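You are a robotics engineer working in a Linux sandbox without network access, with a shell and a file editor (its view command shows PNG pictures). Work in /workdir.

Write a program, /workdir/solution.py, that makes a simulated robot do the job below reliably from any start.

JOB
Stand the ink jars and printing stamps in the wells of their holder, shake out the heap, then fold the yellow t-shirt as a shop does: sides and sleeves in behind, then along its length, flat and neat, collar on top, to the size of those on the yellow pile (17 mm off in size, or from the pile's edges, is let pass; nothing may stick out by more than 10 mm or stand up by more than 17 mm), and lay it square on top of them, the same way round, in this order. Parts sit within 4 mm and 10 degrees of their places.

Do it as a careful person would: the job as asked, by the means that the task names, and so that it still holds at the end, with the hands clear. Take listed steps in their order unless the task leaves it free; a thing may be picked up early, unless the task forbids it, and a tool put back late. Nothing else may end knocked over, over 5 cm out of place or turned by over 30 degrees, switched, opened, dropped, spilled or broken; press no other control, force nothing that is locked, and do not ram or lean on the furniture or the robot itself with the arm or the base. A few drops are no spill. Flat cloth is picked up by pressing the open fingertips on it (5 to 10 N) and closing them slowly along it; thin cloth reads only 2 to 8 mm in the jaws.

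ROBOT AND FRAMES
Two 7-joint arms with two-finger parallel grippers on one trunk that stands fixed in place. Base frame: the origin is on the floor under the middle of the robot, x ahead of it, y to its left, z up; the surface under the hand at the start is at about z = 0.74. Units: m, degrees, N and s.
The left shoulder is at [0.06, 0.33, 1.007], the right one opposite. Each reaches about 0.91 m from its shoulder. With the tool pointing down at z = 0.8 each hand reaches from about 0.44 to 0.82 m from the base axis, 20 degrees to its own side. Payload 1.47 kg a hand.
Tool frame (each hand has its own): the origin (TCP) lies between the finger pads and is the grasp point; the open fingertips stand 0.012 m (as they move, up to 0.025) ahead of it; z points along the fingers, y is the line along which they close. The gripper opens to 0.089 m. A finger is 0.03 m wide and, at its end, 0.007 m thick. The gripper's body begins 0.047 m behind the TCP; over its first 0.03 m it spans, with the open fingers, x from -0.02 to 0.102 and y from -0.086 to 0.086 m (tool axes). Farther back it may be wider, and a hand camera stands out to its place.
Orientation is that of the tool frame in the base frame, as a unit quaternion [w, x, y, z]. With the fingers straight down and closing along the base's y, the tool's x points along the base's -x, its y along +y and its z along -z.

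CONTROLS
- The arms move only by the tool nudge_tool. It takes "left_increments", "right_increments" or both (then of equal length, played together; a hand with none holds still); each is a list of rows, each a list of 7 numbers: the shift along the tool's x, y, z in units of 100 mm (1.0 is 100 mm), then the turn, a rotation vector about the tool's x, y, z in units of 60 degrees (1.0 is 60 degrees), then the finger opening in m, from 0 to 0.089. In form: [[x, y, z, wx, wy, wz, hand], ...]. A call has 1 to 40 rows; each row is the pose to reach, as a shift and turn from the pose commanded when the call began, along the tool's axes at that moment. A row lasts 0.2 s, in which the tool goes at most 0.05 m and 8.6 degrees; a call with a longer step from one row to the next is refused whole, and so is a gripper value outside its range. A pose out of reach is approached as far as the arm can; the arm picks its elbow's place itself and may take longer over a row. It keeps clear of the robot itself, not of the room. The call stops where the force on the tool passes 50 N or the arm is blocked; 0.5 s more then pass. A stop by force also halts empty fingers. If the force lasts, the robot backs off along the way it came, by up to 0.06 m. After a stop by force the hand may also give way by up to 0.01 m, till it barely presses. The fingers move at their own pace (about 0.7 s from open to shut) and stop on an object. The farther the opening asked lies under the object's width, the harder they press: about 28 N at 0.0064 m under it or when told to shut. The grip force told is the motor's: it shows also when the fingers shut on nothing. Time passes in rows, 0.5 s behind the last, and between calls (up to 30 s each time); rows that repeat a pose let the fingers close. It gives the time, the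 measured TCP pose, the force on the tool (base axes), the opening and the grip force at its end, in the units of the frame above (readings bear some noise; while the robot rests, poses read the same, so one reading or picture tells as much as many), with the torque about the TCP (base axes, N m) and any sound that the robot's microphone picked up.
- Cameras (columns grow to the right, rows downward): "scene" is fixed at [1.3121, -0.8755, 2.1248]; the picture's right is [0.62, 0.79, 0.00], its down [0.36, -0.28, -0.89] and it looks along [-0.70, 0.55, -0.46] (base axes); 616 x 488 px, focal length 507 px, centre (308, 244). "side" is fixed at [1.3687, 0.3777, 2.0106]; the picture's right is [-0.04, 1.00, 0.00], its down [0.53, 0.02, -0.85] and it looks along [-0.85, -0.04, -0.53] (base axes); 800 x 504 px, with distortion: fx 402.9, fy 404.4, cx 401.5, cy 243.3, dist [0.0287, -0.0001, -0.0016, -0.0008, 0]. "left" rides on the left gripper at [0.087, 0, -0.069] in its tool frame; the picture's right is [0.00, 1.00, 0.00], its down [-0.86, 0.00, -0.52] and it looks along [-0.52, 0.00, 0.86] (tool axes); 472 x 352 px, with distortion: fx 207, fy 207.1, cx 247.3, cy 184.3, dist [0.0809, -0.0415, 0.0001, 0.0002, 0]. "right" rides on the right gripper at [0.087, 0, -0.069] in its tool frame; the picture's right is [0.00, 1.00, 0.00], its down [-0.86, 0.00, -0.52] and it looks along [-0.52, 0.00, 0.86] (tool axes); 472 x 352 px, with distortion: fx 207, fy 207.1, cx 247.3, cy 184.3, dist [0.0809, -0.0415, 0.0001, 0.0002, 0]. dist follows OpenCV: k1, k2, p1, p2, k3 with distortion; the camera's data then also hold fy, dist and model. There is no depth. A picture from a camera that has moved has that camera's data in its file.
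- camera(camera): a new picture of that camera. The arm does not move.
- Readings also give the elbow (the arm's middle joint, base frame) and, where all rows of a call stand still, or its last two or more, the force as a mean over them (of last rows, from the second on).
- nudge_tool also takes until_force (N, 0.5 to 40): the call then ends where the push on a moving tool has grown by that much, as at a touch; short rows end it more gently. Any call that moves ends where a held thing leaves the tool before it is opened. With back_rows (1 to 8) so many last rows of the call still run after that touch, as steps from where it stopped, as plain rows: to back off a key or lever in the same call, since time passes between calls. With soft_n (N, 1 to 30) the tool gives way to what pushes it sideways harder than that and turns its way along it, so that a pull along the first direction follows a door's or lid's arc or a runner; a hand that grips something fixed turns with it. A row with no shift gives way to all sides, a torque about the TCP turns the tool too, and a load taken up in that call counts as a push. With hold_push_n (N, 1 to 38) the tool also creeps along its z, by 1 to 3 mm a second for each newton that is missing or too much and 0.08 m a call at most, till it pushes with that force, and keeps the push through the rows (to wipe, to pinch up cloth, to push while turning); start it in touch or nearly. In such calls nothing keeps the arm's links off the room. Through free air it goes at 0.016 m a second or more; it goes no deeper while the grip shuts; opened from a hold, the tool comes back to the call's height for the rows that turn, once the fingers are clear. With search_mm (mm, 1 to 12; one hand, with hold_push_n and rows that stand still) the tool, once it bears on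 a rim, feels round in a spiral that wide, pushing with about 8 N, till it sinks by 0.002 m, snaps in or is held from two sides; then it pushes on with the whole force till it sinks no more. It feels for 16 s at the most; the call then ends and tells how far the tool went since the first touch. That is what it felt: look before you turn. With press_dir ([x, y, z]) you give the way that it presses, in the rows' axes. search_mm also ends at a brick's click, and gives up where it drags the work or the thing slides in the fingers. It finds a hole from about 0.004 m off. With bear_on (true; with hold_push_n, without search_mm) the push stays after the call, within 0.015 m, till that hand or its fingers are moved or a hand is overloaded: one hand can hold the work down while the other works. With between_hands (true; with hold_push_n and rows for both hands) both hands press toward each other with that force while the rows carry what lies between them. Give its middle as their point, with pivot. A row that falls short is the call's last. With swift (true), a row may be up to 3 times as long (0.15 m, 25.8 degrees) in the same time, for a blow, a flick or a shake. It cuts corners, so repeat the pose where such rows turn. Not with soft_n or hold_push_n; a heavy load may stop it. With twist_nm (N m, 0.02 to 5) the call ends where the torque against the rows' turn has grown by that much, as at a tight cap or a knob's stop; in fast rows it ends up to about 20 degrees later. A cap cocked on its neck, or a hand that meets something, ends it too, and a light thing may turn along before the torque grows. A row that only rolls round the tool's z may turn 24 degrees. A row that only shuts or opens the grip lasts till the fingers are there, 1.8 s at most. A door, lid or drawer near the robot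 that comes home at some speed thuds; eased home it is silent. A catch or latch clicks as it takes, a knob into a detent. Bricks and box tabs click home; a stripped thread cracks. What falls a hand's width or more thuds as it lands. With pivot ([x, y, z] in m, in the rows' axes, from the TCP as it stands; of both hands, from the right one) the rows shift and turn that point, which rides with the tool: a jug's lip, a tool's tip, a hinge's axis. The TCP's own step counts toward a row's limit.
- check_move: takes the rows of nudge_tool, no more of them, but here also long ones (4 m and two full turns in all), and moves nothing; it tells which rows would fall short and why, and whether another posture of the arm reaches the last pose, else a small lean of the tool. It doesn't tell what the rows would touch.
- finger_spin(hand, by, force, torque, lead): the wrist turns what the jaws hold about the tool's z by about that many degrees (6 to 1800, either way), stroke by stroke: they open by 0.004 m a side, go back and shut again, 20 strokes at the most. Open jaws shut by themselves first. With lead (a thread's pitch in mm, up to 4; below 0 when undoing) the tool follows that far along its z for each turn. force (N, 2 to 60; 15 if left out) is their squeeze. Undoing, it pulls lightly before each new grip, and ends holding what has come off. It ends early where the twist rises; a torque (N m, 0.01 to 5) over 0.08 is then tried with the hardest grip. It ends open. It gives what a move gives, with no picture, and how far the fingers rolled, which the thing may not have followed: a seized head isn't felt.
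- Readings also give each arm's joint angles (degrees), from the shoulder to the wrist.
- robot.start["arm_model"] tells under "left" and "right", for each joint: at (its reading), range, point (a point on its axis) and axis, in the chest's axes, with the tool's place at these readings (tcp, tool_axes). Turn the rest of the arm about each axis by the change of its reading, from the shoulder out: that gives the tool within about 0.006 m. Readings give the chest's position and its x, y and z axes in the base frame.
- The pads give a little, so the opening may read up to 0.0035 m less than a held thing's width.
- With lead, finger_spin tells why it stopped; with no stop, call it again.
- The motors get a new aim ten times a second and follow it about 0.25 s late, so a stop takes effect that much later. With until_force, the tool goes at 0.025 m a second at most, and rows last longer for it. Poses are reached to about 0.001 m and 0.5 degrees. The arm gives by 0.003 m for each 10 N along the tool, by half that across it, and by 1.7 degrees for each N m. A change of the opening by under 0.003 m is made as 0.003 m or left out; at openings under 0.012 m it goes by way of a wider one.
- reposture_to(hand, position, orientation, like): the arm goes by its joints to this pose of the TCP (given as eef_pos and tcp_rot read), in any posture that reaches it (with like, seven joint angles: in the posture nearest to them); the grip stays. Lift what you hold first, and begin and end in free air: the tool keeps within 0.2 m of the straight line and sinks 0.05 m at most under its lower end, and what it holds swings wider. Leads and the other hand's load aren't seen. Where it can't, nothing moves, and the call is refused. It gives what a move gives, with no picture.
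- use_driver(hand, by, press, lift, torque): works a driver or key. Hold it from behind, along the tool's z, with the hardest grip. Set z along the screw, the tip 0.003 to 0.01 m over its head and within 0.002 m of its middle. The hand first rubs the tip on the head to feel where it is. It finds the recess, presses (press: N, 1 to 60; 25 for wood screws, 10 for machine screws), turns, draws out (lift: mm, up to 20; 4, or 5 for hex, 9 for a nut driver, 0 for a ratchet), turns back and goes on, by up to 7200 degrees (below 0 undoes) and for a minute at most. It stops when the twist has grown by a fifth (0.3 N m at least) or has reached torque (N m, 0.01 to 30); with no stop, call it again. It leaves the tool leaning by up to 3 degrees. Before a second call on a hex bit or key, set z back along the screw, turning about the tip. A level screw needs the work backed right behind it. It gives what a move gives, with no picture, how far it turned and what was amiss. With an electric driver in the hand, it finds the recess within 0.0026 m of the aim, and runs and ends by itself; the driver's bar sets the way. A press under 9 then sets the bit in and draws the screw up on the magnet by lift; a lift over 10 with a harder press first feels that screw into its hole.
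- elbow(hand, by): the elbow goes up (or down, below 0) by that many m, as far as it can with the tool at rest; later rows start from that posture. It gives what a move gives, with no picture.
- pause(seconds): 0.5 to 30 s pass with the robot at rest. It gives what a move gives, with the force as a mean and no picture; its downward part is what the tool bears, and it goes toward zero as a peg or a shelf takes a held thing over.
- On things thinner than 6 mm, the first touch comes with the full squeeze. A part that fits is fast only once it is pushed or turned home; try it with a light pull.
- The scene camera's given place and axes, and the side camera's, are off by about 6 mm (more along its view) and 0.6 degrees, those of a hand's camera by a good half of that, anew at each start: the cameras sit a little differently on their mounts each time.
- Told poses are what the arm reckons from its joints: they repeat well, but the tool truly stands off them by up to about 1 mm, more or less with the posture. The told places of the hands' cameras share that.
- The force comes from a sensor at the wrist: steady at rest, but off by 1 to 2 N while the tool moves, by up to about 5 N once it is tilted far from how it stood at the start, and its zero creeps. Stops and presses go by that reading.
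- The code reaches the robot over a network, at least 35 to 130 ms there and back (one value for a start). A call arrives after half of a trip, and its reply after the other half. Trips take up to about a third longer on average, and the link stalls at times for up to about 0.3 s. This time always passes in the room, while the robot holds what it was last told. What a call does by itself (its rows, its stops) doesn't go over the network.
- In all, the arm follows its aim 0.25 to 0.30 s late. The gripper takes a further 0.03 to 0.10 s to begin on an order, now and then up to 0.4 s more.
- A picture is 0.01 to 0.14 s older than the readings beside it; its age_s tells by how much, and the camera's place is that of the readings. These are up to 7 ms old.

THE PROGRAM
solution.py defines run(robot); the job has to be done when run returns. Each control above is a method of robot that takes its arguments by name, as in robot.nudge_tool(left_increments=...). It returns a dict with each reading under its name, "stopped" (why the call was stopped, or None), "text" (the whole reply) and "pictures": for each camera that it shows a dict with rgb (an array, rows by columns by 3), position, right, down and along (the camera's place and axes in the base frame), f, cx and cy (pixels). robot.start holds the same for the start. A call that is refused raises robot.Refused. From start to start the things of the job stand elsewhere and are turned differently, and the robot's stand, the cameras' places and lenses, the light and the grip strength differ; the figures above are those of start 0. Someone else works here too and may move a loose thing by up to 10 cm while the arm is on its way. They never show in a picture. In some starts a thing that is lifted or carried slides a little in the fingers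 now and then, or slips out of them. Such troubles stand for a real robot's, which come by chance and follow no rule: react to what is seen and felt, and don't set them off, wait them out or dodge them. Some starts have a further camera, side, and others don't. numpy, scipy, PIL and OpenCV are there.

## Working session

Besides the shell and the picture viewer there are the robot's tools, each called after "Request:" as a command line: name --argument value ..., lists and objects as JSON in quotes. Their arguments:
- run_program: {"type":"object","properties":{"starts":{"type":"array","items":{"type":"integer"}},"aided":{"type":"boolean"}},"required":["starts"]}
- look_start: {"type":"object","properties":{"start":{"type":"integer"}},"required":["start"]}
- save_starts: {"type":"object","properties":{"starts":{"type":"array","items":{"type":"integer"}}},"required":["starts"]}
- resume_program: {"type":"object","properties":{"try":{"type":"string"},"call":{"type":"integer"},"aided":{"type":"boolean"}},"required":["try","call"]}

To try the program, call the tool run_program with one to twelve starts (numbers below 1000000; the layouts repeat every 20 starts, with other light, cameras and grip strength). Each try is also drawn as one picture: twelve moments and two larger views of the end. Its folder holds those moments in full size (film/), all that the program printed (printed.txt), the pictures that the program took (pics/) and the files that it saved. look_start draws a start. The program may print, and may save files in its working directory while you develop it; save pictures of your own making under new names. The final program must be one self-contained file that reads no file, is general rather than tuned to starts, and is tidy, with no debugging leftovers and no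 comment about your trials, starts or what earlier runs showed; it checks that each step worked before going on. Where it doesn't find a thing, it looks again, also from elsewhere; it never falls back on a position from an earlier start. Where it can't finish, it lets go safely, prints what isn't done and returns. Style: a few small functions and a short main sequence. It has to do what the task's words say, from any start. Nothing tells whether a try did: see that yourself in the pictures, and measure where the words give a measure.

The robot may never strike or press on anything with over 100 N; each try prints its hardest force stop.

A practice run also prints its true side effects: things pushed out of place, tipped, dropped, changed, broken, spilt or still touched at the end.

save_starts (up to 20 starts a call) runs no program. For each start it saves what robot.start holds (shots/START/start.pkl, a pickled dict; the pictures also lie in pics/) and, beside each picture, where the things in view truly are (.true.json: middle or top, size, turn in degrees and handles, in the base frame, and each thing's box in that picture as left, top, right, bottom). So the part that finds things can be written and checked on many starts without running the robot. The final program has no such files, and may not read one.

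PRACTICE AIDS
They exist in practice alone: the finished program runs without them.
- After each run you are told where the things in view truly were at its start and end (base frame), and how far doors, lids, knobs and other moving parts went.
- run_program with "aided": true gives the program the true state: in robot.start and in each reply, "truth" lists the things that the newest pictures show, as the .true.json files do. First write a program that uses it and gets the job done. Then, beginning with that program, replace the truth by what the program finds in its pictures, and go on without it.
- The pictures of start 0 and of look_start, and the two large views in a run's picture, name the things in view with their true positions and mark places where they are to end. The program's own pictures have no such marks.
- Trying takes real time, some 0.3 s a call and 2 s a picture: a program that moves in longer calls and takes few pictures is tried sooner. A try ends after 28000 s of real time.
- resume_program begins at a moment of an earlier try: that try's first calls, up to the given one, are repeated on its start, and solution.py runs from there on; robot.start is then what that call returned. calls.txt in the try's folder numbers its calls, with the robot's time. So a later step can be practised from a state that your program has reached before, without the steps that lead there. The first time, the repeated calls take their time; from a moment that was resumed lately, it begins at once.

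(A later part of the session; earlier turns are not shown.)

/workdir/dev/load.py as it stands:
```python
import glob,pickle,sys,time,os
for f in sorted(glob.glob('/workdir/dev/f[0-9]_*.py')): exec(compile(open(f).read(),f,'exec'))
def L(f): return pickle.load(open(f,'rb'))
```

```bash
cd /workdir/dev; ls; wc -l f*.py ../solution.py; cat build.sh
```

```text
base.py
bias.py
bias2.py
brief.sh
build.sh
bulge.py
c1_motion.py
c2_vision.py
c3_cloth.py
c4_pile.py
c5_parts.py
clog.sh
d0_dev.py
e1.py
e10.py
e11.py
e12.py
e13.py
e14.py
e15.py
e16.py
e17.py
e18.py
e19.py
e2.py
e20.py
e3.py
e4.py
e5.py
e6.py
e7.py
e8.py
e9.py
ed.py
f1_motion.py
f2_seeing.py
f3_parts.py
f4_cloth.py
f5_shirt.py
f6_pile.py
f7_main.py
fin.py
fin2.py
kin.py
load.py
m2.py
m3.py
m4.py
m5.py
m6.py
meas.py
mk.py
mock.py
mont.py
old
old_c3_007.py
omont.py
pk.py
plog.sh
prof.py
reg.py
seatlog.py
sheet.py
skew.py
t1.py
t10.py
t11.py
t12.py
t2.py
t3.py
t4.py
t5.py
t6.py
t7.py
t8.py
t9.py
var.sh
xv.py
   203 f1_motion.py
   128 f2_seeing.py
   266 f3_parts.py
   146 f4_cloth.py
   198 f5_shirt.py
   141 f6_pile.py
    58 f7_main.py
    18 fin.py
    27 fin2.py
  1146 ../solution.py
  2331 total
#!/bin/sh
cd /workdir/dev
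python3 - <<'PY'
import glob
parts=[open(f).read().strip("\n") for f in sorted(glob.glob("f[1-7]_*.py"))]
open("/workdir/solution.py","w").write("\n\n\n".join(parts)+"\n")
PY
python3 -m py_compile /workdir/solution.py && wc /workdir/solution.py
```

```bash
cd /workdir/dev; cat f5_*.py f6_*.py f7_*.py
```

```text
# ---------------------------------------------------------------- spreading the shirt
# The shirt's frame has its origin in the middle of the hem and runs towards the collar.

HEM, LENGTH, SLEEVES = 0.313, 0.425, 0.425
NEAR, FAR = Frame((0.27, -0.2), 0), Frame((0.62, -0.19), 180)
WORK = np.array([0.46, -0.2])


def find_hem(patch):
    """Fits the hem and the body's two sides to the outline: the shirt's frame, or None if they are not to be seen."""
    columns, rows = np.linspace(-0.45, 0.45, 16), np.linspace(0.02, 0.19, 10)

    def misfit(guess):
        frame, width = Frame(guess[:2], np.degrees(guess[2])), guess[3]
        outline = np.vstack([frame.xy(columns * width, 0 * columns), frame.xy(0 * rows + width / 2, rows), frame.xy(0 * rows - width / 2, rows)])
        beyond = np.vstack([frame.xy(1.3 * columns * width, 0 * columns - 0.025), *(frame.xy(side * (width / 2 + 0.025) + 0 * rows, rows / 2) for side in (1, -1))])
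        return np.concatenate([patch.distance(outline), np.minimum(patch.distance(beyond) - 0.015, 0), [0.5 * (width - HEM)]])

    hull = cv2.approxPolyDP(cv2.convexHull(patch.rim), 0.012, True)[:, 0].astype(float)
    fits = []
    for a, b in zip(hull, np.roll(hull, 1, 0)):
        course = heading(b - a) + 90
        course += 180 * (ray(course) @ (patch.centre - a) < 0)
        if np.linalg.norm(b - a) > 0.1:
            fits.append(least_squares(misfit, [*(a + b) / 2, np.radians(course), HEM], loss="soft_l1", f_scale=0.004, max_nfev=25).x)
    best = min(fits, key=lambda fit: np.abs(misfit(fit)).mean(), default=None)
    if best is not None and np.abs(misfit(best)).mean() < 0.004:
        return Frame(best[:2], np.degrees(best[2]) % 360)


def is_face_up(picture, frame):
    """The front has a print whose stem, a greyer line, runs up its middle."""
    u, v = np.meshgrid(np.arange(-0.026, 0.0261, CELL), np.arange(0.17, 0.25, CELL))
    red, green, blue = cv2.GaussianBlur(colours(picture, frame.xy(u, v), TABLE + 0.007), (0, 0), 0.8).transpose(2, 0, 1)
    yellowness = cv2.blur((red - blue) / (red + green + blue + 1), (1, 17))[8:-8]
    return (1 - yellowness[:, 5:-5] / np.minimum(yellowness[:, :-10], yellowness[:, 10:]).clip(0.05)).max() > 0.042


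def lies_open(patch, frame):
    """The collar and both sleeves lie outside the body."""
    u = frame.uv(patch.points)[0]
    return patch.ends(frame, [-0.07, 0, 0.07])[1].min() > LENGTH - 0.055 and min(u.max(), -u.min()) > HEM / 2 + 0.015


def loose_ends(patch, spanned=False):
    """The two places that lie farthest apart. If the cloth has just hung from these, the nearer of them and the place that hung lowest."""
    hull = cv2.convexHull(patch.rim)[:, 0].astype(float)
    distances = np.linalg.norm(hull[:, None] - hull[None], axis=2)
    a, b = np.unravel_index(distances.argmax(), distances.shape)
    depths = abs(Frame(hull[a], heading(hull[b] - hull[a])).uv(hull)[0])
    if spanned and depths.max() > 0.18:
        a, b = depths.argmax(), min(a, b, key=distances[depths.argmax()].__getitem__)
    return hull[[a, b]]


def end_grip(patch, end):
    """The grip that takes the cloth by that end."""
    out = unit(end - patch.points[np.linalg.norm(patch.points - end, axis=1) < 0.04].mean(0))
    return end - 0.031 * out, out


def sleeve_ends(patch, frame):
    u, v = frame.uv(patch.rim.astype(float))
    return [frame.xy(u, v)[np.argmax(side * u + 0.3 * v)] for side in (1, -1)]


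def shake_out(arms, patch, ends, frame):
    """Takes the cloth by two ends, shakes it and lays it out from the frame's origin. Tells how far it spanned."""
    grips = share_out([end_grip(patch, end) for end in ends])
    pinch(arms, grips, 0.04, meet=0.5, turn=turn_to(frame, grips["left"][0], grips["right"][0]))
    hang = 0.33
    lift(arms, frame, 0.17, TABLE + hang + 0.05, np.clip(apart(arms), 0.26, SLEEVES - 0.03))
    width = draw_taut(arms, frame, 0.17, TABLE + hang + 0.05, SLEEVES)
    arms.move(*(pair(frame, 0.17, TABLE + hang + z, width - 0.03) for z in (0.05, 0.13, 0.03, 0.13, 0.03)), step=0.12, swift=True)
    lay(arms, frame, hang, width)
    let_go(arms, {hand: SIDE[hand] * across(frame) for hand in HANDS}, 0.005)
    return width


def lay_by_hem(arms, patch, frame):
    """Hangs the shirt by its hem and lays it down the same side up. Tells whether both hands had both of its sheets."""
    columns, bite = np.array([1, -1]) * (HEM / 2 - 0.023), 0.034
    grips = share_out([(place, -frame.along) for place in frame.xy(columns, patch.ends(frame, columns)[0].clip(-0.01, 0.02) + bite)])
    goal = Frame((0.67, -0.16), 190) if frame.left @ LEFTWARD < 0 else Frame((0.305, -0.115), -10)
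    pinch(arms, grips, bite, turn=turn_to(goal, grips["left"][0], grips["right"][0]))
    width, hang = apart(arms), LENGTH - bite - 0.005
    lift(arms, goal, hang / 2, TABLE + hang + 0.05, width)
    lay(arms, goal, hang, width)
    firm = min(map(arms.gap, HANDS)) > 0.0025
    let_go(arms, {hand: -goal.along for hand in HANDS}, 0.025)
    return firm


def untangle(arms, patch):
    """Hangs the cloth by one end and lays it across the table, where both hands reach its ends."""
    pull_out(arms, end_grip(patch, max(loose_ends(patch), key=lambda end: end[1])), Frame((0.42, -0.02), -90))


def spread(arms, last):
    """Shakes the shirt out and gets it to lie flat and face up: its patch and frame. last: what happened to it last."""
    for _ in range(30):
        picture, patch = see_yellow(arms, WORK, 1.23)
        frame = find_hem(patch) if last not in ("heaped", "tangled") else None
        face_up = frame and is_face_up(picture, frame)
        if face_up and last == "smoothed" and lies_open(patch, frame):
            return patch, frame
        try:
            if face_up or frame and last in ("turned over", "shaken"):
                last = "smoothed" if lay_by_hem(arms, patch, frame) else "laid"
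            elif frame:
                shake_out(arms, patch, sleeve_ends(patch, frame), NEAR if frame.left @ LEFTWARD > 0 else FAR)
                last = "turned over"
            elif last == "tangled" or last in ("spanned", "shaken") and patch.area < 0.065:
                untangle(arms, patch)
                last = "heaped"
            else:
                patch = see_yellow(arms, patch.centre, 1.1)[1]
                last = "spanned" if shake_out(arms, patch, loose_ends(patch, last == "spanned"), NEAR) > SLEEVES - 0.04 else "shaken"
        except Trouble:
            put_down(arms)
            last = {"heaped": "missed", "tangled": "heaped", "missed": "tangled"}.get(last, "missed")
    raise Trouble("the shirt does not lie flat")


# ---------------------------------------------------------------- folding the sides
# The strip is made a little narrower than the pile, since its folds open when it hangs.

BENCH = Frame((0.27, -0.025), -6)
STRIP_WIDTHS, STRIP_SLACK = np.array([0.174, 0.171, 0.173]), np.array([0.014, 0.013, 0.013])
STROKE = [(0, 0.345, 0), (0.05, 0.31, 0.15), (0.135, 0.24, 0.35), (0.21, 0.198, 0.65), (0.27, 0.171, 1),
          (0.21, 0.171, 0.55), (0.162, 0.136, 0.12), (0.075, 0.05, 0), (0.032, 0.022, 0), (0.012, 0.014, 0)]
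LINE, FARTHER, REBITE = (-0.066, -0.064), (-0.038, -0.064), 0.03


def find_neck(patch, frame):
    """Where the middle of the neck lies across the frame: the notch between the two highest points of the outline."""
    columns, middles = np.arange(-0.12, 0.1201, CELL), np.arange(-0.04, 0.0401, CELL)
    top = gaussian_filter1d(patch.ends(frame, columns)[1].clip(0), 1.5)
    weights = (0.01, -0.5), (0.028, -0.5), (0.05, 2), (0.072, -1)
    return middles[sum(weight * np.interp(middles + side * offset, columns, top) for side in (1, -1) for offset, weight in weights).argmax()]


def fold_sides(arms, patch, frame, line, farther):
    """Hangs the shirt by the fold line of one side, which drops behind. Lays the other side down, and the body back over it.

    line: where the hands pinch, across the frame. farther: how much farther each swings out, which widens its end."""
    shoulder = patch.ends(frame, [line[1] - 0.015])[1, 0] - 0.02
    grips = dict(left=(frame.xy(line[0], 0.02), -frame.left), right=(frame.xy(line[1], shoulder), -frame.left))
    laid = Frame(BENCH.xy(-0.093, (0.02 + shoulder) / 2), BENCH.course + 90)
    pinch(arms, grips, 0.038, meet=0.3, turn=turn_to(laid, grips["left"][0], grips["right"][0]))
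    check_hold(arms, 0.0026)
    lift(arms, laid, 0, TABLE + 0.37, apart(arms) - 0.012)
    width = draw_taut(arms, laid, 0, TABLE + 0.37, apart(arms) + 0.012)
    legs = [{hand: pair(laid, v + share * more, TABLE + z, width)[hand] for hand, more in zip(HANDS, farther)} for v, z, share in STROKE]
    arms.move(*legs, step=0.022)
    check_hold(arms)
    let_go(arms, {hand: -laid.along for hand in HANDS}, 0)


def see_strip(arms):
    """The patch and frame of the shirt with its sides folded in."""
    patch, frame = see_yellow(arms, BENCH.xy(0, 0.21), 1.14, TABLE + 0.008)[1], BENCH
    for _ in range(2):
        v = frame.uv(patch.points)[1]
        rows = np.linspace(v.min(), v.max(), 44)[3:-6]
        slope, offset = theilslopes(patch.sides(frame, rows).mean(0), rows, method="joint")[:2]
        frame = Frame(frame.xy(offset, 0), frame.course + np.degrees(np.arctan(slope)))
    return patch, Frame(frame.xy(0, np.median(patch.ends(frame, np.arange(-0.06, 0.06, 0.01))[0]) + 0.001), frame.course)


def measure_strip(patch, frame):
    """By how much the strip is too wide at the hem, in the middle and at the shoulders."""
    right, left = patch.sides(frame, np.linspace(0.015, 0.375, 37))
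    if abs(frame.uv(patch.points)[1].max() - LENGTH) > 0.03 or max(-right.min(), left.max()) > 0.14:
        raise Trouble("the shirt is not folded to a strip")
    widths = left - right
    return np.array([widths[:5].mean(), widths[16:22].mean(), widths[-7:].max() - 0.002]) - STRIP_WIDTHS


def make_strip(arms, last):
    """Spreads the shirt and folds its sides in, once more from the folded edge if the widths are not right: the strip's patch."""
    for attempt in range(6):
        patch, frame = spread(arms, last)
        line, farther = np.add(LINE, [0, find_neck(patch, frame) / 2]), np.array(FARTHER)
        try:
            for _ in range(2):
                fold_sides(arms, patch, frame, line, farther)
                patch, frame = see_strip(arms)
                excess = measure_strip(patch, frame)
                if all(abs(excess) < STRIP_SLACK + 0.002 * attempt):
                    return patch
                line, farther = patch.sides(frame, [0.02, 0.37])[0] + REBITE, farther - (1.5 * (excess[::2] + 0.011)).clip(-0.03, 0.03)
            last = "tangled"
        except Trouble:
            put_down(arms)
            last = "laid"
    raise Trouble("the sides of the shirt are not folded in")

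# ---------------------------------------------------------------- the pile
# Only the right hand reaches the pile where it stands, and the shirt needs two: the pile is slid near, and back afterwards.
# Its frame has its origin in its middle and runs towards the collar.

WIDTH, DEPTH, PILE_TOP = 0.186, 0.225, 0.782
PILE_AREA = np.array([0.55, -0.66])
SPAN, ASIDE, DROP, PULL, TIP, INWARD, FOLD, SKEW = 0.058, 0.063, 0.014, 0.04, 12, 20, 0.215, -0.8


def see_pile(arms, xy, course=None):
    """The pile's frame. Without a course that is about right, the notch of the neck tells which way round it lies."""
    for _ in range(2):
        patch = see_yellow(arms, xy, 1.04, PILE_TOP - 0.008)[1]
        if np.linalg.norm(patch.centre - xy) < 0.05:
            break
        xy = patch.centre
    centre, size, angle = cv2.minAreaRect(patch.rim)
    if abs(np.sort(size) - [WIDTH, DEPTH]).max() > 0.06:
        raise Trouble("the pile is not to be told from other cloth")
    angle += 90 * (size[1] > size[0])
    if course is None:
        course = wrap(max(angle, angle + 180, key=lambda way: patch.distance(centre + ray(way) * max(size) / 2)))
    return Frame(centre + 0.003 * ray(course), course + wrap(angle - course, 180))


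def arc(start, way, length, turn):
    """The frames through which the pile goes along a circle that starts off that many degrees left of its course."""
    frames = [start]
    for _ in range(10):
        frames.append(Frame(frames[-1].origin + ray(frames[-1].course + way + turn / 20) * length / 10, frames[-1].course + turn / 10))
    return frames


def place_beside(pile, strip):
    """The end of the push to its left that brings the pile beside the strip and within both hands' reach."""
    outline = box(-DEPTH / 2, DEPTH / 2, WIDTH / 2, 0)[::5]

    def cost(end):
        reach = np.linalg.norm(end.xy(np.full(2, 0.07), np.array([0.15, -0.15])) - SHOULDER["left"][:2], axis=1).max()
        room = strip.distance(end.xy(outline[:, 1], outline[:, 0])).min()
        return 10 * max(reach - 0.765, 0) + 30 * max(0.05 - room, 0) + 10 * max(0.475 - end.origin[0], 0) - end.origin[1] + abs(end.course - 15) / 200

    return min((arc(pile, 90, length, turn)[-1] for length in np.arange(0.14, 0.5, 0.01) for turn in range(-40, 71, 5) if abs(turn) < 210 * length), key=cost)


def push_pile(arms, pile, goal, slant):
    """Pushes the pile along a circle, with both fingers low on its side. They close up when the hand has to lean sideways."""
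    distance = np.linalg.norm(goal.origin - pile.origin)
    turn = np.clip(wrap(goal.course - pile.course), -240 * distance, 240 * distance)
    off = wrap(heading(goal.origin - pile.origin) - pile.course - turn / 2)
    way = 90 * round(off / 90)
    frames = arc(pile, way, distance / np.sinc(turn / 360), turn)
    frames = [Frame(frame.origin + share * (goal.origin - frames[-1].origin), frame.course + way) for frame, share in zip(frames, np.linspace(0, 1, 11))]
    half, aside = (WIDTH if way % 180 else DEPTH) / 2 + 0.015, np.clip(-0.009 * np.radians(turn) / distance, -0.025, 0.025)
    yaw = nearest_yaw("right", pile.origin, frames[0].course + 180) - frames[0].course

    def behind(frame, gap=0.0, z=0.003):
        tip = at(frame.xy(aside, -half - gap), TABLE + z)
        lean = lean_to_reach("right", tip, slant * frame.along)
        return dict(tip=tip, yaw=yaw + frame.course, lean=lean, grip=np.clip(0.42 / max(abs(lean @ frame.left), 1), 0.02, OPEN))

    arms.go("right", *(behind(frames[0], 0.02, 0.14)[key] for key in ("tip", "yaw", "lean")))
    arms.move(dict(right=behind(frames[0], 0.02, 0.075)), {})
    if arms.move(dict(right=behind(frames[0], 0.018, 0.012)), until_force=6):
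        raise Trouble("the fingers met something beside the pile")
    arms.move(dict(right=behind(frames[0], 0.01, 0.006), step=0.008),
              *(dict(right=behind(frame, z=0.003 + 0.002 * (frame is frames[0]))) for frame in frames), step=0.02)
    arms.move(dict(right=behind(frames[-1], 0.012, 0.01)), dict(right=behind(frames[-1], 0.02, 0.14)))


def slide_pile(arms, pile, goal, slant):
    """Pushes the pile until it is seen at the goal: its new frame."""
    for _ in range(4):
        try:
            push_pile(arms, pile, goal, slant)
            pile = goal
        except Trouble:
            put_down(arms)
            pile = min(pile, goal, key=lambda frame: np.linalg.norm(frame.origin - arms.pose("right")["tip"][:2]))
        pile = see_pile(arms, pile.origin, pile.course)
        if np.linalg.norm(pile.origin - goal.origin) < 0.035:
            return pile
    raise Trouble("the pile does not go where it is pushed")


def fold_onto_pile(arms, pile):
    """Lifts the strip by its fold line, so that both halves hang, and draws them out on the pile with the collar's half on top.

    The fingers point inwards meanwhile, which keeps the hanging sleeves from swinging out."""
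    patch, frame = see_strip(arms)
    fold = patch.ends(frame, np.arange(-0.07, 0.07, 0.005))[1].max() - FOLD
    grips = [(frame.xy(patch.sides(frame, [fold]).mean() + side * ASIDE, fold - SPAN / 2), frame.along) for side in (1, -1)]
    pinch(arms, share_out(grips), SPAN, meet=0.5, leans={hand: -SIDE[hand] * 11 * frame.left for hand in HANDS}, yaw=heading(-across(frame)))
    check_hold(arms, 0.0055)
    laid, width = Frame(pile.xy(0.001, SPAN / 2 - 0.113), pile.course + SKEW), apart(arms)
    lift(arms, frame, fold, PILE_TOP + 0.24, width, INWARD)
    lift(arms, laid, 0.2 + PULL, PILE_TOP + 0.24, width, INWARD)
    path = (0.2 + PULL, 0.2 - PULL / 2), (0.13 + PULL / 2, 0.15), (0.05 + PULL * 0.7, 0.06), (0.01 + PULL / 2, 0.027), (0, DROP)
    legs = [pair(laid, v, PILE_TOP + z, width, INWARD) for v, z in path]
    for leg in legs[-2:]:
        for hand in HANDS:
            leg[hand]["lean"] = leg[hand]["lean"] + TIP * laid.along
    arms.move({"rows": 3}, *legs, step=0.022)
    check_hold(arms)
    let_go(arms, {hand: -laid.along for hand in HANDS}, 0)


def pat_flat(arms, pile):
    arms.park("left")
    arms.go("right", at(pile.xy(-0.05, 0.065), 0.88), pile.course)
    places = pile.xy(0.05 * np.array([-1, 1, 1, -1, -1, 1]), np.repeat([0.065, -0.01, -0.084], 2))
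    arms.move(*(dict(right=dict(tip=at(place, PILE_TOP + z), grip=0.05)) for place in places for z in (0.055, 0.011, 0.011, 0.055)), step=0.02)


def tuck_in(arms, pile, side):
    """Nudges one side of the collar's end, which tends to spread, back over the pile's edge."""
    places = [pile.xy(side * u, v) for v in (0.082, 0.052, 0.022) for u in (0.138, 0.1005, 0.1005, 0.138)]
    arms.go("right", at(places[0], 0.88), pile.course)
    arms.move(dict(right=dict(tip=at(places[0], PILE_TOP + 0.05), grip=0.013)), *(dict(right=dict(tip=at(place, PILE_TOP + 0.002))) for place in places),
              dict(right=dict(tip=at(places[-1], 0.88))), step=0.03)


def measure_stack(arms, pile):
    """How far shirt and pile together reach out to the left, to the right, at the fold and at the collar, seen from right above each side."""
    (left, v), (right, _) = (pile.uv(see_yellow(arms, pile.xy(side * 0.1, 0.03), 1.04, PILE_TOP + 0.008)[1].points) for side in (1, -1))
    return np.array([left.max(), -right.min(), -v.min(), v.max()])


def clear_pile(arms, pile):
    """Takes the shirt off the pile and lays it on the bench, unless the two already lie apart."""
    for v in (0.02, -0.02, 0.05):
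        picture, patch = see_yellow(arms, pile.origin, 1.2)
        if len(yellow_patches(picture, TABLE)) > 1:
            return
        end = patch.points[np.linalg.norm(patch.points - pile.origin, axis=1).argmax()]
        grip, base = (end_grip(patch, end), TABLE) if np.linalg.norm(end - pile.origin) > 0.2 else ((pile.xy(0, v), pile.along), PILE_TOP)
        try:
            return pull_out(arms, grip, Frame((0.25, -0.005), 0), base)
        except Trouble:
            put_down(arms)

# ---------------------------------------------------------------- the job

def fill_holder(arms):
    for _ in range(3):
        arms.park("right")
        with suppress(Trouble):
            holder = calibrate(arms, find_holder(arms))
            break
    else:
        raise Trouble("the holder is not to be seen")
    arms.park("right")
    seat_parts(arms, holder)


def stack_shirt(arms, pile, slack):
    """Folds the strip onto the pile and neatens it. Tells whether it then reaches no farther than the slack beyond the pile."""
    try:
        fold_onto_pile(arms, pile)
        pat_flat(arms, pile)
        reach = measure_stack(arms, pile)
        wide = [side for side, far in zip((1, -1), reach) if 0.1005 < far < 0.115]
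        for side in wide:
            tuck_in(arms, pile, side)
        if wide:
            pat_flat(arms, pile)
            reach = measure_stack(arms, pile)
        beyond = reach.reshape(2, 2) - [[WIDTH / 2], [DEPTH / 2]]
        return beyond.max() < slack and beyond.sum(1).max() < slack + 0.002
    except Trouble:
        put_down(arms)
        return False


def fold_shirt(arms):
    home = None
    for slack in (0.012, 0.015, 0.02):
        strip = make_strip(arms, "heaped" if home is None else "tangled")
        pile = see_pile(arms, PILE_AREA)
        home = home or pile
        pile = slide_pile(arms, pile, place_beside(pile, strip), 4)
        done = stack_shirt(arms, pile, slack)
        if slack < 0.02 and not done:
            clear_pile(arms, pile)
        slide_pile(arms, pile, home, 12)
        if done:
            return
    raise Trouble("it does not lie square")


def run(robot):
    arms = Arms(robot)
    for step, undone in ((fill_holder, "The jars and stamps are not all in their wells"), (fold_shirt, "The shirt is not folded on the pile in its place")):
        try:
            step(arms)
        except (Trouble, robot.Refused) as trouble:
            print(f"{undone}: {trouble}.")
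            put_down(arms)
```

```bash
cd /workdir/dev; cat f4_*.py; cat fin2.py bulge.py prof.py
```

```text
# ---------------------------------------------------------------- handling cloth

LEFTWARD = np.array([-0.5, 1])


def look(arms, xy, height):
    """A picture from above, by the right hand's camera."""
    arms.move(arms.rise(0.88), dict(right=dict(grip=OPEN)))
    arms.park("left")
    arms.go("right", at(np.subtract(xy, [0.04, 0]), height), 0, (25, 0), shoulder=-20)
    return arms.picture("right")


def see_yellow(arms, xy, height, z=TABLE + 0.005):
    """A picture and the yellow patch in it that is nearest to a place. Looks again from elsewhere if there is none."""
    for shift in ([0, 0], [0, 0.15], [0, -0.15]):
        picture = look(arms, np.add(xy, shift), height)
        patches = [patch for patch in yellow_patches(picture, z) if np.linalg.norm(patch.centre - xy) < 0.28]
        if patches:
            return picture, min(patches, key=lambda patch: np.linalg.norm(patch.centre - xy))
    raise Trouble("the yellow cloth is not to be seen")


def share_out(grips):
    """Gives each of two grips (place, direction) to the hand on its side."""
    return dict(zip(HANDS, sorted(grips, key=lambda grip: -grip[0] @ LEFTWARD)))


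def across(frame):
    """The direction from the right hand to the left when they stand side by side in the frame."""
    return frame.left * np.sign(frame.left @ LEFTWARD)


def turn_to(frame, left, right):
    """By how much two hands have to turn about their middle to stand side by side in the frame, without crossing."""
    return wrap(heading(across(frame)) - 100) - wrap(heading(left - right) - 100)


def pinch(arms, grips, span, meet=0.0, turn=0.0, base=TABLE, leans=None, yaw=None):
    """Presses the open fingertips on the cloth and closes them slowly along it.

    grips: hand -> (place of one fingertip, direction to the other); they meet that share of the span from the first.
    turn: by how much the hands are going to turn afterwards."""
    leans = {hand: (leans or {}).get(hand, (0, 0)) for hand in grips}

    def over(z):
        return {hand: dict(tip=at(place + out * span / 2, z), lean=leans[hand], grip=span) for hand, (place, out) in grips.items()}

    for hand, (place, out) in reversed(grips.items()):
        arms.go(hand, over(0.88)[hand]["tip"], nearest_yaw(hand, place, heading(out) + 90 + turn / 2, 180) - turn / 2 if yaw is None else yaw, leans[hand])
    arms.move(over(base + 0.04))
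    rest = {hand: arms.force(hand)[2] for hand in grips}
    arms.move(over(base + 0.002), step=0.012)
    for _ in range(8):
        missing = {hand: 7 - arms.force(hand)[2] + rest[hand] for hand in grips}
        if max(map(abs, missing.values())) < 2:
            break
        arms.move({hand: dict(tip=arms.pose(hand)["tip"] - [0, 0, 0.00045 * missing[hand]]) for hand in grips})
    tips = {hand: arms.pose(hand)["tip"] for hand in grips}

    def closed(gap, grip):
        return {hand: dict(tip=tips[hand] + at(out * (span - gap) * (meet - 0.5), 0), grip=grip) for hand, (place, out) in grips.items()}

    arms.move({**closed(0.013, 0.013), "rows": int((span - 0.013) / 0.006)}, closed(0.005, 0), {})
    check_hold(arms)


def check_hold(arms, least=0.001):
    if any(arms.grip[hand] == 0 and arms.gap(hand) < least for hand in HANDS):
        raise Trouble("a hand holds too little cloth")


def let_go(arms, ways, sweep):
    """Opens, and brushes the pinched edges flat. ways: hand -> the direction in which its edge is to fall."""
    tips = {hand: arms.pose(hand)["tip"] for hand in ways}

    def leg(shift, lift, grip=0.03):
        return {hand: dict(tip=tips[hand] + at(way * shift, lift), grip=grip) for hand, way in ways.items()}

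    arms.move({**leg(0.011, 0), "rows": 2}, {**leg(0.011 + sweep, 0.001), "step": 0.015}, leg(0.012 + sweep, 0.035), {**leg(0.012 + sweep, 0.045, 0.065), "rows": 2})
    arms.move(arms.rise(0.88))


def put_down(arms):
    """Lowers whatever the hands still hold, lets it go and draws back."""
    for hand in HANDS:
        tip = arms.pose(hand)["tip"]
        if arms.grip[hand] == 0 and arms.gap(hand) > 0.001 and tip[2] > TABLE + 0.1:
            with suppress(Trouble):
                arms.move({hand: dict(tip=at(tip, TABLE + 0.1))})
    for leg in ({hand: dict(grip=min(OPEN, arms.gap(hand) + 0.03)) for hand in HANDS}, arms.rise(0.88)):
        with suppress(Trouble):
            arms.move(leg, {"rows": 2})


def apart(arms):
    return float(np.linalg.norm(arms.pose("left")["tip"] - arms.pose("right")["tip"]))


def abreast(middle, line, width, inward=0):
    """The leg that sets the hands side by side along a line. They lean apart when they are close, or high and one behind the other.

    inward: by how many more degrees their fingers point inwards once they are clear of the table."""
    height = middle[2] - TABLE
    splay = (np.clip((0.26 - width) * 120, 0, 14) + inward * np.clip((height - 0.055) / 0.08, 0, 1)) * line + [0, 30 * line[0] ** 2 * height]
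    return {hand: dict(tip=middle + at(SIDE[hand] * line * width / 2, 0), lean=-SIDE[hand] * splay) for hand in HANDS}


def pair(frame, v, z, width, inward=0):
    return abreast(at(frame.xy(0, v), z), across(frame), width, inward)


def lift(arms, frame, v, z, width, inward=0):
    """Takes both hands up to their places in the frame, turning them about their middle."""
    poses = {hand: arms.pose(hand) for hand in HANDS}
    left, right = (poses[hand]["tip"] for hand in HANDS)
    start, goal, turn = (left + right) / 2, at(frame.xy(0, v), z), turn_to(frame, left, right)
    legs = []
    for share in np.linspace(0, 1, 13):
        middle = start + np.array([share, share, min(0.15 + 1.5 * share, 1)]) * (goal - start)
        leg = abreast(middle, ray(heading(left - right) + share * turn), apart(arms) + share * (width - apart(arms)), inward)
        legs.append({hand: dict(leg[hand], yaw=poses[hand]["yaw"] + share * turn) for hand in HANDS})
    arms.move(*legs)
    check_hold(arms)


def lay(arms, frame, hang, width):
    """The cloth hangs that far from both hands: draws it out flat, until they are at the frame's origin."""
    arms.move(pair(frame, hang - 0.01, TABLE + hang + 0.02, width), {"rows": 3}, pair(frame, hang - 0.04, TABLE + hang - 0.04, width),
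              pair(frame, 0.045, TABLE + 0.035, width), pair(frame, 0, TABLE + 0.009, width - 0.002), step=0.036)
    check_hold(arms)


def draw_taut(arms, frame, v, z, widest):
    arms.move(pair(frame, v, z, widest), step=0.006, until_force=2.5)
    return apart(arms) - 0.003


def pull_out(arms, grip, frame, base=TABLE):
    """Lifts the cloth by one place with the right hand, so that it hangs free, and draws it out along the frame."""
    pinch(arms, dict(right=grip), 0.04, meet=0.5, base=base)
    path = [at(grip[0], 1.24), at(frame.xy(0, 0.1), 1.24), at(frame.xy(0, 0.1), 1.09), at(frame.xy(0, 0.4), TABLE + 0.04)]
    arms.move(*(dict(right=dict(tip=tip)) for tip in path))
    check_hold(arms)
    put_down(arms)
"""Edges of the stack against the bare pile, from the program's own pictures."""
exec(open('/workdir/dev/load.py').read())
import json
def load(f):
    j=json.load(open(f[:-4]+'.json')); p={k:(np.array(v) if isinstance(v,list) else v) for k,v in j.items()}
    p['rgb']=cv2.imread(f)[...,::-1].copy(); return p
def aim(p,z=0.79): return (p['position']+p['along']*(z-p['position'][2])/p['along'][2])[:2]
T=[]
for d in sys.argv[2:]:
    fs=sorted(glob.glob(d+'/pics/*right.png')); ps=[load(f) for f in fs]
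    strip=max(i for i,p in enumerate(ps) if p['position'][2]>ps[-1]['position'][2]+0.06)
    bare=ps[strip-1]
    pa=min(yellow_patches(bare,0.774),key=lambda q:np.linalg.norm(q.centre-aim(bare))); ce,sz,an=cv2.minAreaRect(pa.rim); an+=90*(sz[1]>sz[0]); an=wrap(an,180)
    fr=Frame(np.array(ce),an); pu,pv=fr.uv(pa.points)
    after=ps[strip+1:]; pairs=[p for p in after if np.linalg.norm(aim(p)-fr.origin)<0.16]
    L_,R_=pairs[-2:] if len(pairs)%2==0 else pairs[-3:-1]
    out=[]
    for p in (L_,R_):
        q=min(yellow_patches(p,0.792),key=lambda q:np.linalg.norm(q.centre-fr.origin)); out.append(fr.uv(q.points))
    l,r=out[0][0].max(),-out[1][0].min(); f=-np.mean([o[1].min() for o in out]); c=np.mean([o[1].max() for o in out])
    print(d[-3:],'n',len(pairs),'pile %.0f x %.0f'%(np.ptp(pu)*1e3,np.ptp(pv)*1e3),'stack %.0f x %.0f'%((l+r)*1e3,(f+c)*1e3),'beyond L %.0f R %.0f fold %.0f collar %.0f'%((l-pu.max())*1e3,(r+pu.min())*1e3,(f+pv.min())*1e3,(c-pv.max())*1e3))
    g=np.linspace(0.15,-0.15,330); G=fr.xy(*np.meshgrid(g,g)); a,b=colours(L_,G,0.792),colours(R_,G,0.792); im=np.hstack([a[:,:165],b[:,165:]])
    im=(im*min(2,205/np.percentile(im[...,0],97))).clip(0,255).astype(np.uint8)[...,::-1].copy()
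    u,v=fr.uv(pa.rim.astype(float)); cv2.polylines(im,[np.round(np.stack([165-u*1100,165-v*1100],1)).astype(np.int32)],True,(255,255,255),1)
    cv2.putText(im,d.split('start')[-1],(3,14),0,0.45,(255,255,255),1); T.append(im)
while len(T)%4: T.append(0*T[0])
cv2.imwrite(sys.argv[1],np.vstack([np.hstack(T[i:i+4]) for i in range(0,len(T),4)]))
import sys
args=sys.argv[1:]; __name__='x'
exec(open('/workdir/dev/prof.py').read())
for d in args:
    ps=[load(f) for f in sorted(glob.glob(d+'/pics/*right.png'))]; zs=np.array([p['position'][2] for p in ps])
    ks=[i for i in range(1,len(ps)-2) if 1.2<zs[i]<1.27 and zs[i-1]<1.17 and zs[i+1]<1.17 and zs[i+2]<1.17 and aim(ps[i])[1]>-0.12 and aim(ps[i+1])[1]<-0.12]
    for k in ks:
        bare=ps[k-1]; pa=near(bare,0.774,aim(bare)); ce,sz,an=cv2.minAreaRect(pa.rim); an+=90*(sz[1]>sz[0]); an=wrap(an,180); fr=Frame(np.array(ce)+0.003*ray(an),an)
        pairs=[]
        for p in ps[k+1:]:
            if np.linalg.norm(aim(p)-fr.origin)<0.16 and p['position'][2]<1.17 and len(pairs)<4: pairs.append(p)
            else: break
        s=''
        for a,b in zip(pairs[::2],pairs[1::2]):
            rows=np.linspace(-0.09,0.08,35); o=[]
            for side,p in ((1,a),(-1,b)):
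                q=near(p,0.79,fr.origin); e=(side*q.sides(fr,rows)).max(0); sl,of=theilslopes(e,rows,method='joint')[:2]
                o+=[(side*fr.uv(q.points)[0]).max(),(e-sl*rows-of).max(),e.max()-np.median(e)]
            v=fr.uv(near(a,0.79,fr.origin).points)[1]
            s+=' | '+I(o[:3])+' /'+I(o[3:])+' /'+I([v.min(),v.max()])
        print(d[8:].ljust(13),s)
"""Width profiles of strip and stack from the program's own pictures."""
exec(open('/workdir/dev/load.py').read())
import json
def load(f):
    j=json.load(open(f[:-4]+'.json')); p={k:(np.array(v) if isinstance(v,list) else v) for k,v in j.items()}
    p['rgb']=cv2.imread(f)[...,::-1].copy(); return p
def aim(p,z=0.79): return (p['position']+p['along']*(z-p['position'][2])/p['along'][2])[:2]
def near(p,z,xy): return min(yellow_patches(p,z),key=lambda q:np.linalg.norm(q.centre-xy))
def strip_frame(patch):
    frame=BENCH
    for _ in range(2):
        v = frame.uv(patch.points)[1]; rows = np.linspace(v.min(), v.max(), 44)[3:-6]
        slope, offset = theilslopes(patch.sides(frame, rows).mean(0), rows, method="joint")[:2]
        frame = Frame(frame.xy(offset, 0), frame.course + np.degrees(np.arctan(slope)))
    return Frame(frame.xy(0, np.median(patch.ends(frame, np.arange(-0.06, 0.06, 0.01))[0]) + 0.001), frame.course)
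def I(x): return ' '.join('%4.0f'%(1e3*a) for a in np.ravel(x))
def tile(p,fr,z,h=0.15,w=0.13,k=900):
    im=colours(p,fr.xy(*np.meshgrid(np.linspace(w,-w,int(2*w*k)),np.linspace(h,-h,int(2*h*k)))),z)
    return (im*min(2,205/np.percentile(im[...,0],97))).clip(0,255).astype(np.uint8)[...,::-1].copy()
if __name__=='__main__':
  T=[]
  for d in sys.argv[2:]:
    fs=sorted(glob.glob(d+'/pics/*right.png')); ps=[load(f) for f in fs]
    zs=np.array([p['position'][2] for p in ps])
    ks=[i for i in range(1,len(ps)-2) if 1.2<zs[i]<1.27 and zs[i-1]<1.17 and zs[i+1]<1.17 and zs[i+2]<1.17 and aim(ps[i])[1]>-0.12 and aim(ps[i+1])[1]<-0.12]
    if not ks: print(d,'none'); continue
    k=ks[0]; bare=ps[k-1]
    try:
        pa=near(bare,0.774,aim(bare)); ce,sz,an=cv2.minAreaRect(pa.rim); an+=90*(sz[1]>sz[0]); an=wrap(an,180); fr=Frame(np.array(ce),an)
        sp=near(ps[k],0.748,aim(ps[k])); sf=strip_frame(sp); r,l=sp.sides(sf,[0.02,0.1,0.2,0.26,0.32,0.37]); 
        rows=[-0.095,-0.05,0,0.04,0.075]; s=''
        pairs=[]
        for p in ps[k+1:]:
            if np.linalg.norm(aim(p)-fr.origin)<0.16 and p['position'][2]<1.17 and len(pairs)<4: pairs.append(p)
            else: break
        for a,b in zip(pairs[::2],pairs[1::2]):
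            A,B=near(a,0.792,fr.origin),near(b,0.792,fr.origin); L_,R_=A.sides(fr,rows)[1],B.sides(fr,rows)[0]; (ua,va),(ub,vb)=fr.uv(A.points),fr.uv(B.points)
            s+=' | '+I(L_-R_)+' max'+I(ua.max()-ub.min())+' len'+I((np.ptp(va)+np.ptp(vb))/2)+' f'+I((va.min()+vb.min())/2)
        print(d[8:],I(l-r),'L'+I(sf.uv(sp.points)[1].max()),s)
        t=tile(ps[k],Frame(sf.xy(0,0.21),sf.course),0.748,0.24); cv2.putText(t,d.split('start')[-1],(3,14),0,0.45,(255,255,255),1)
        a,b=tile(pairs[0],fr,0.792),tile(pairs[1],fr,0.792); T.append(np.vstack([t,np.hstack([a[:,:117],b[:,117:]])]))
    except Exception as e: print(d,repr(e))
  while len(T)%6: T.append(0*T[0])
  cv2.imwrite(sys.argv[1],np.vstack([np.hstack(T[i:i+6]) for i in range(0,len(T),6)]))
```

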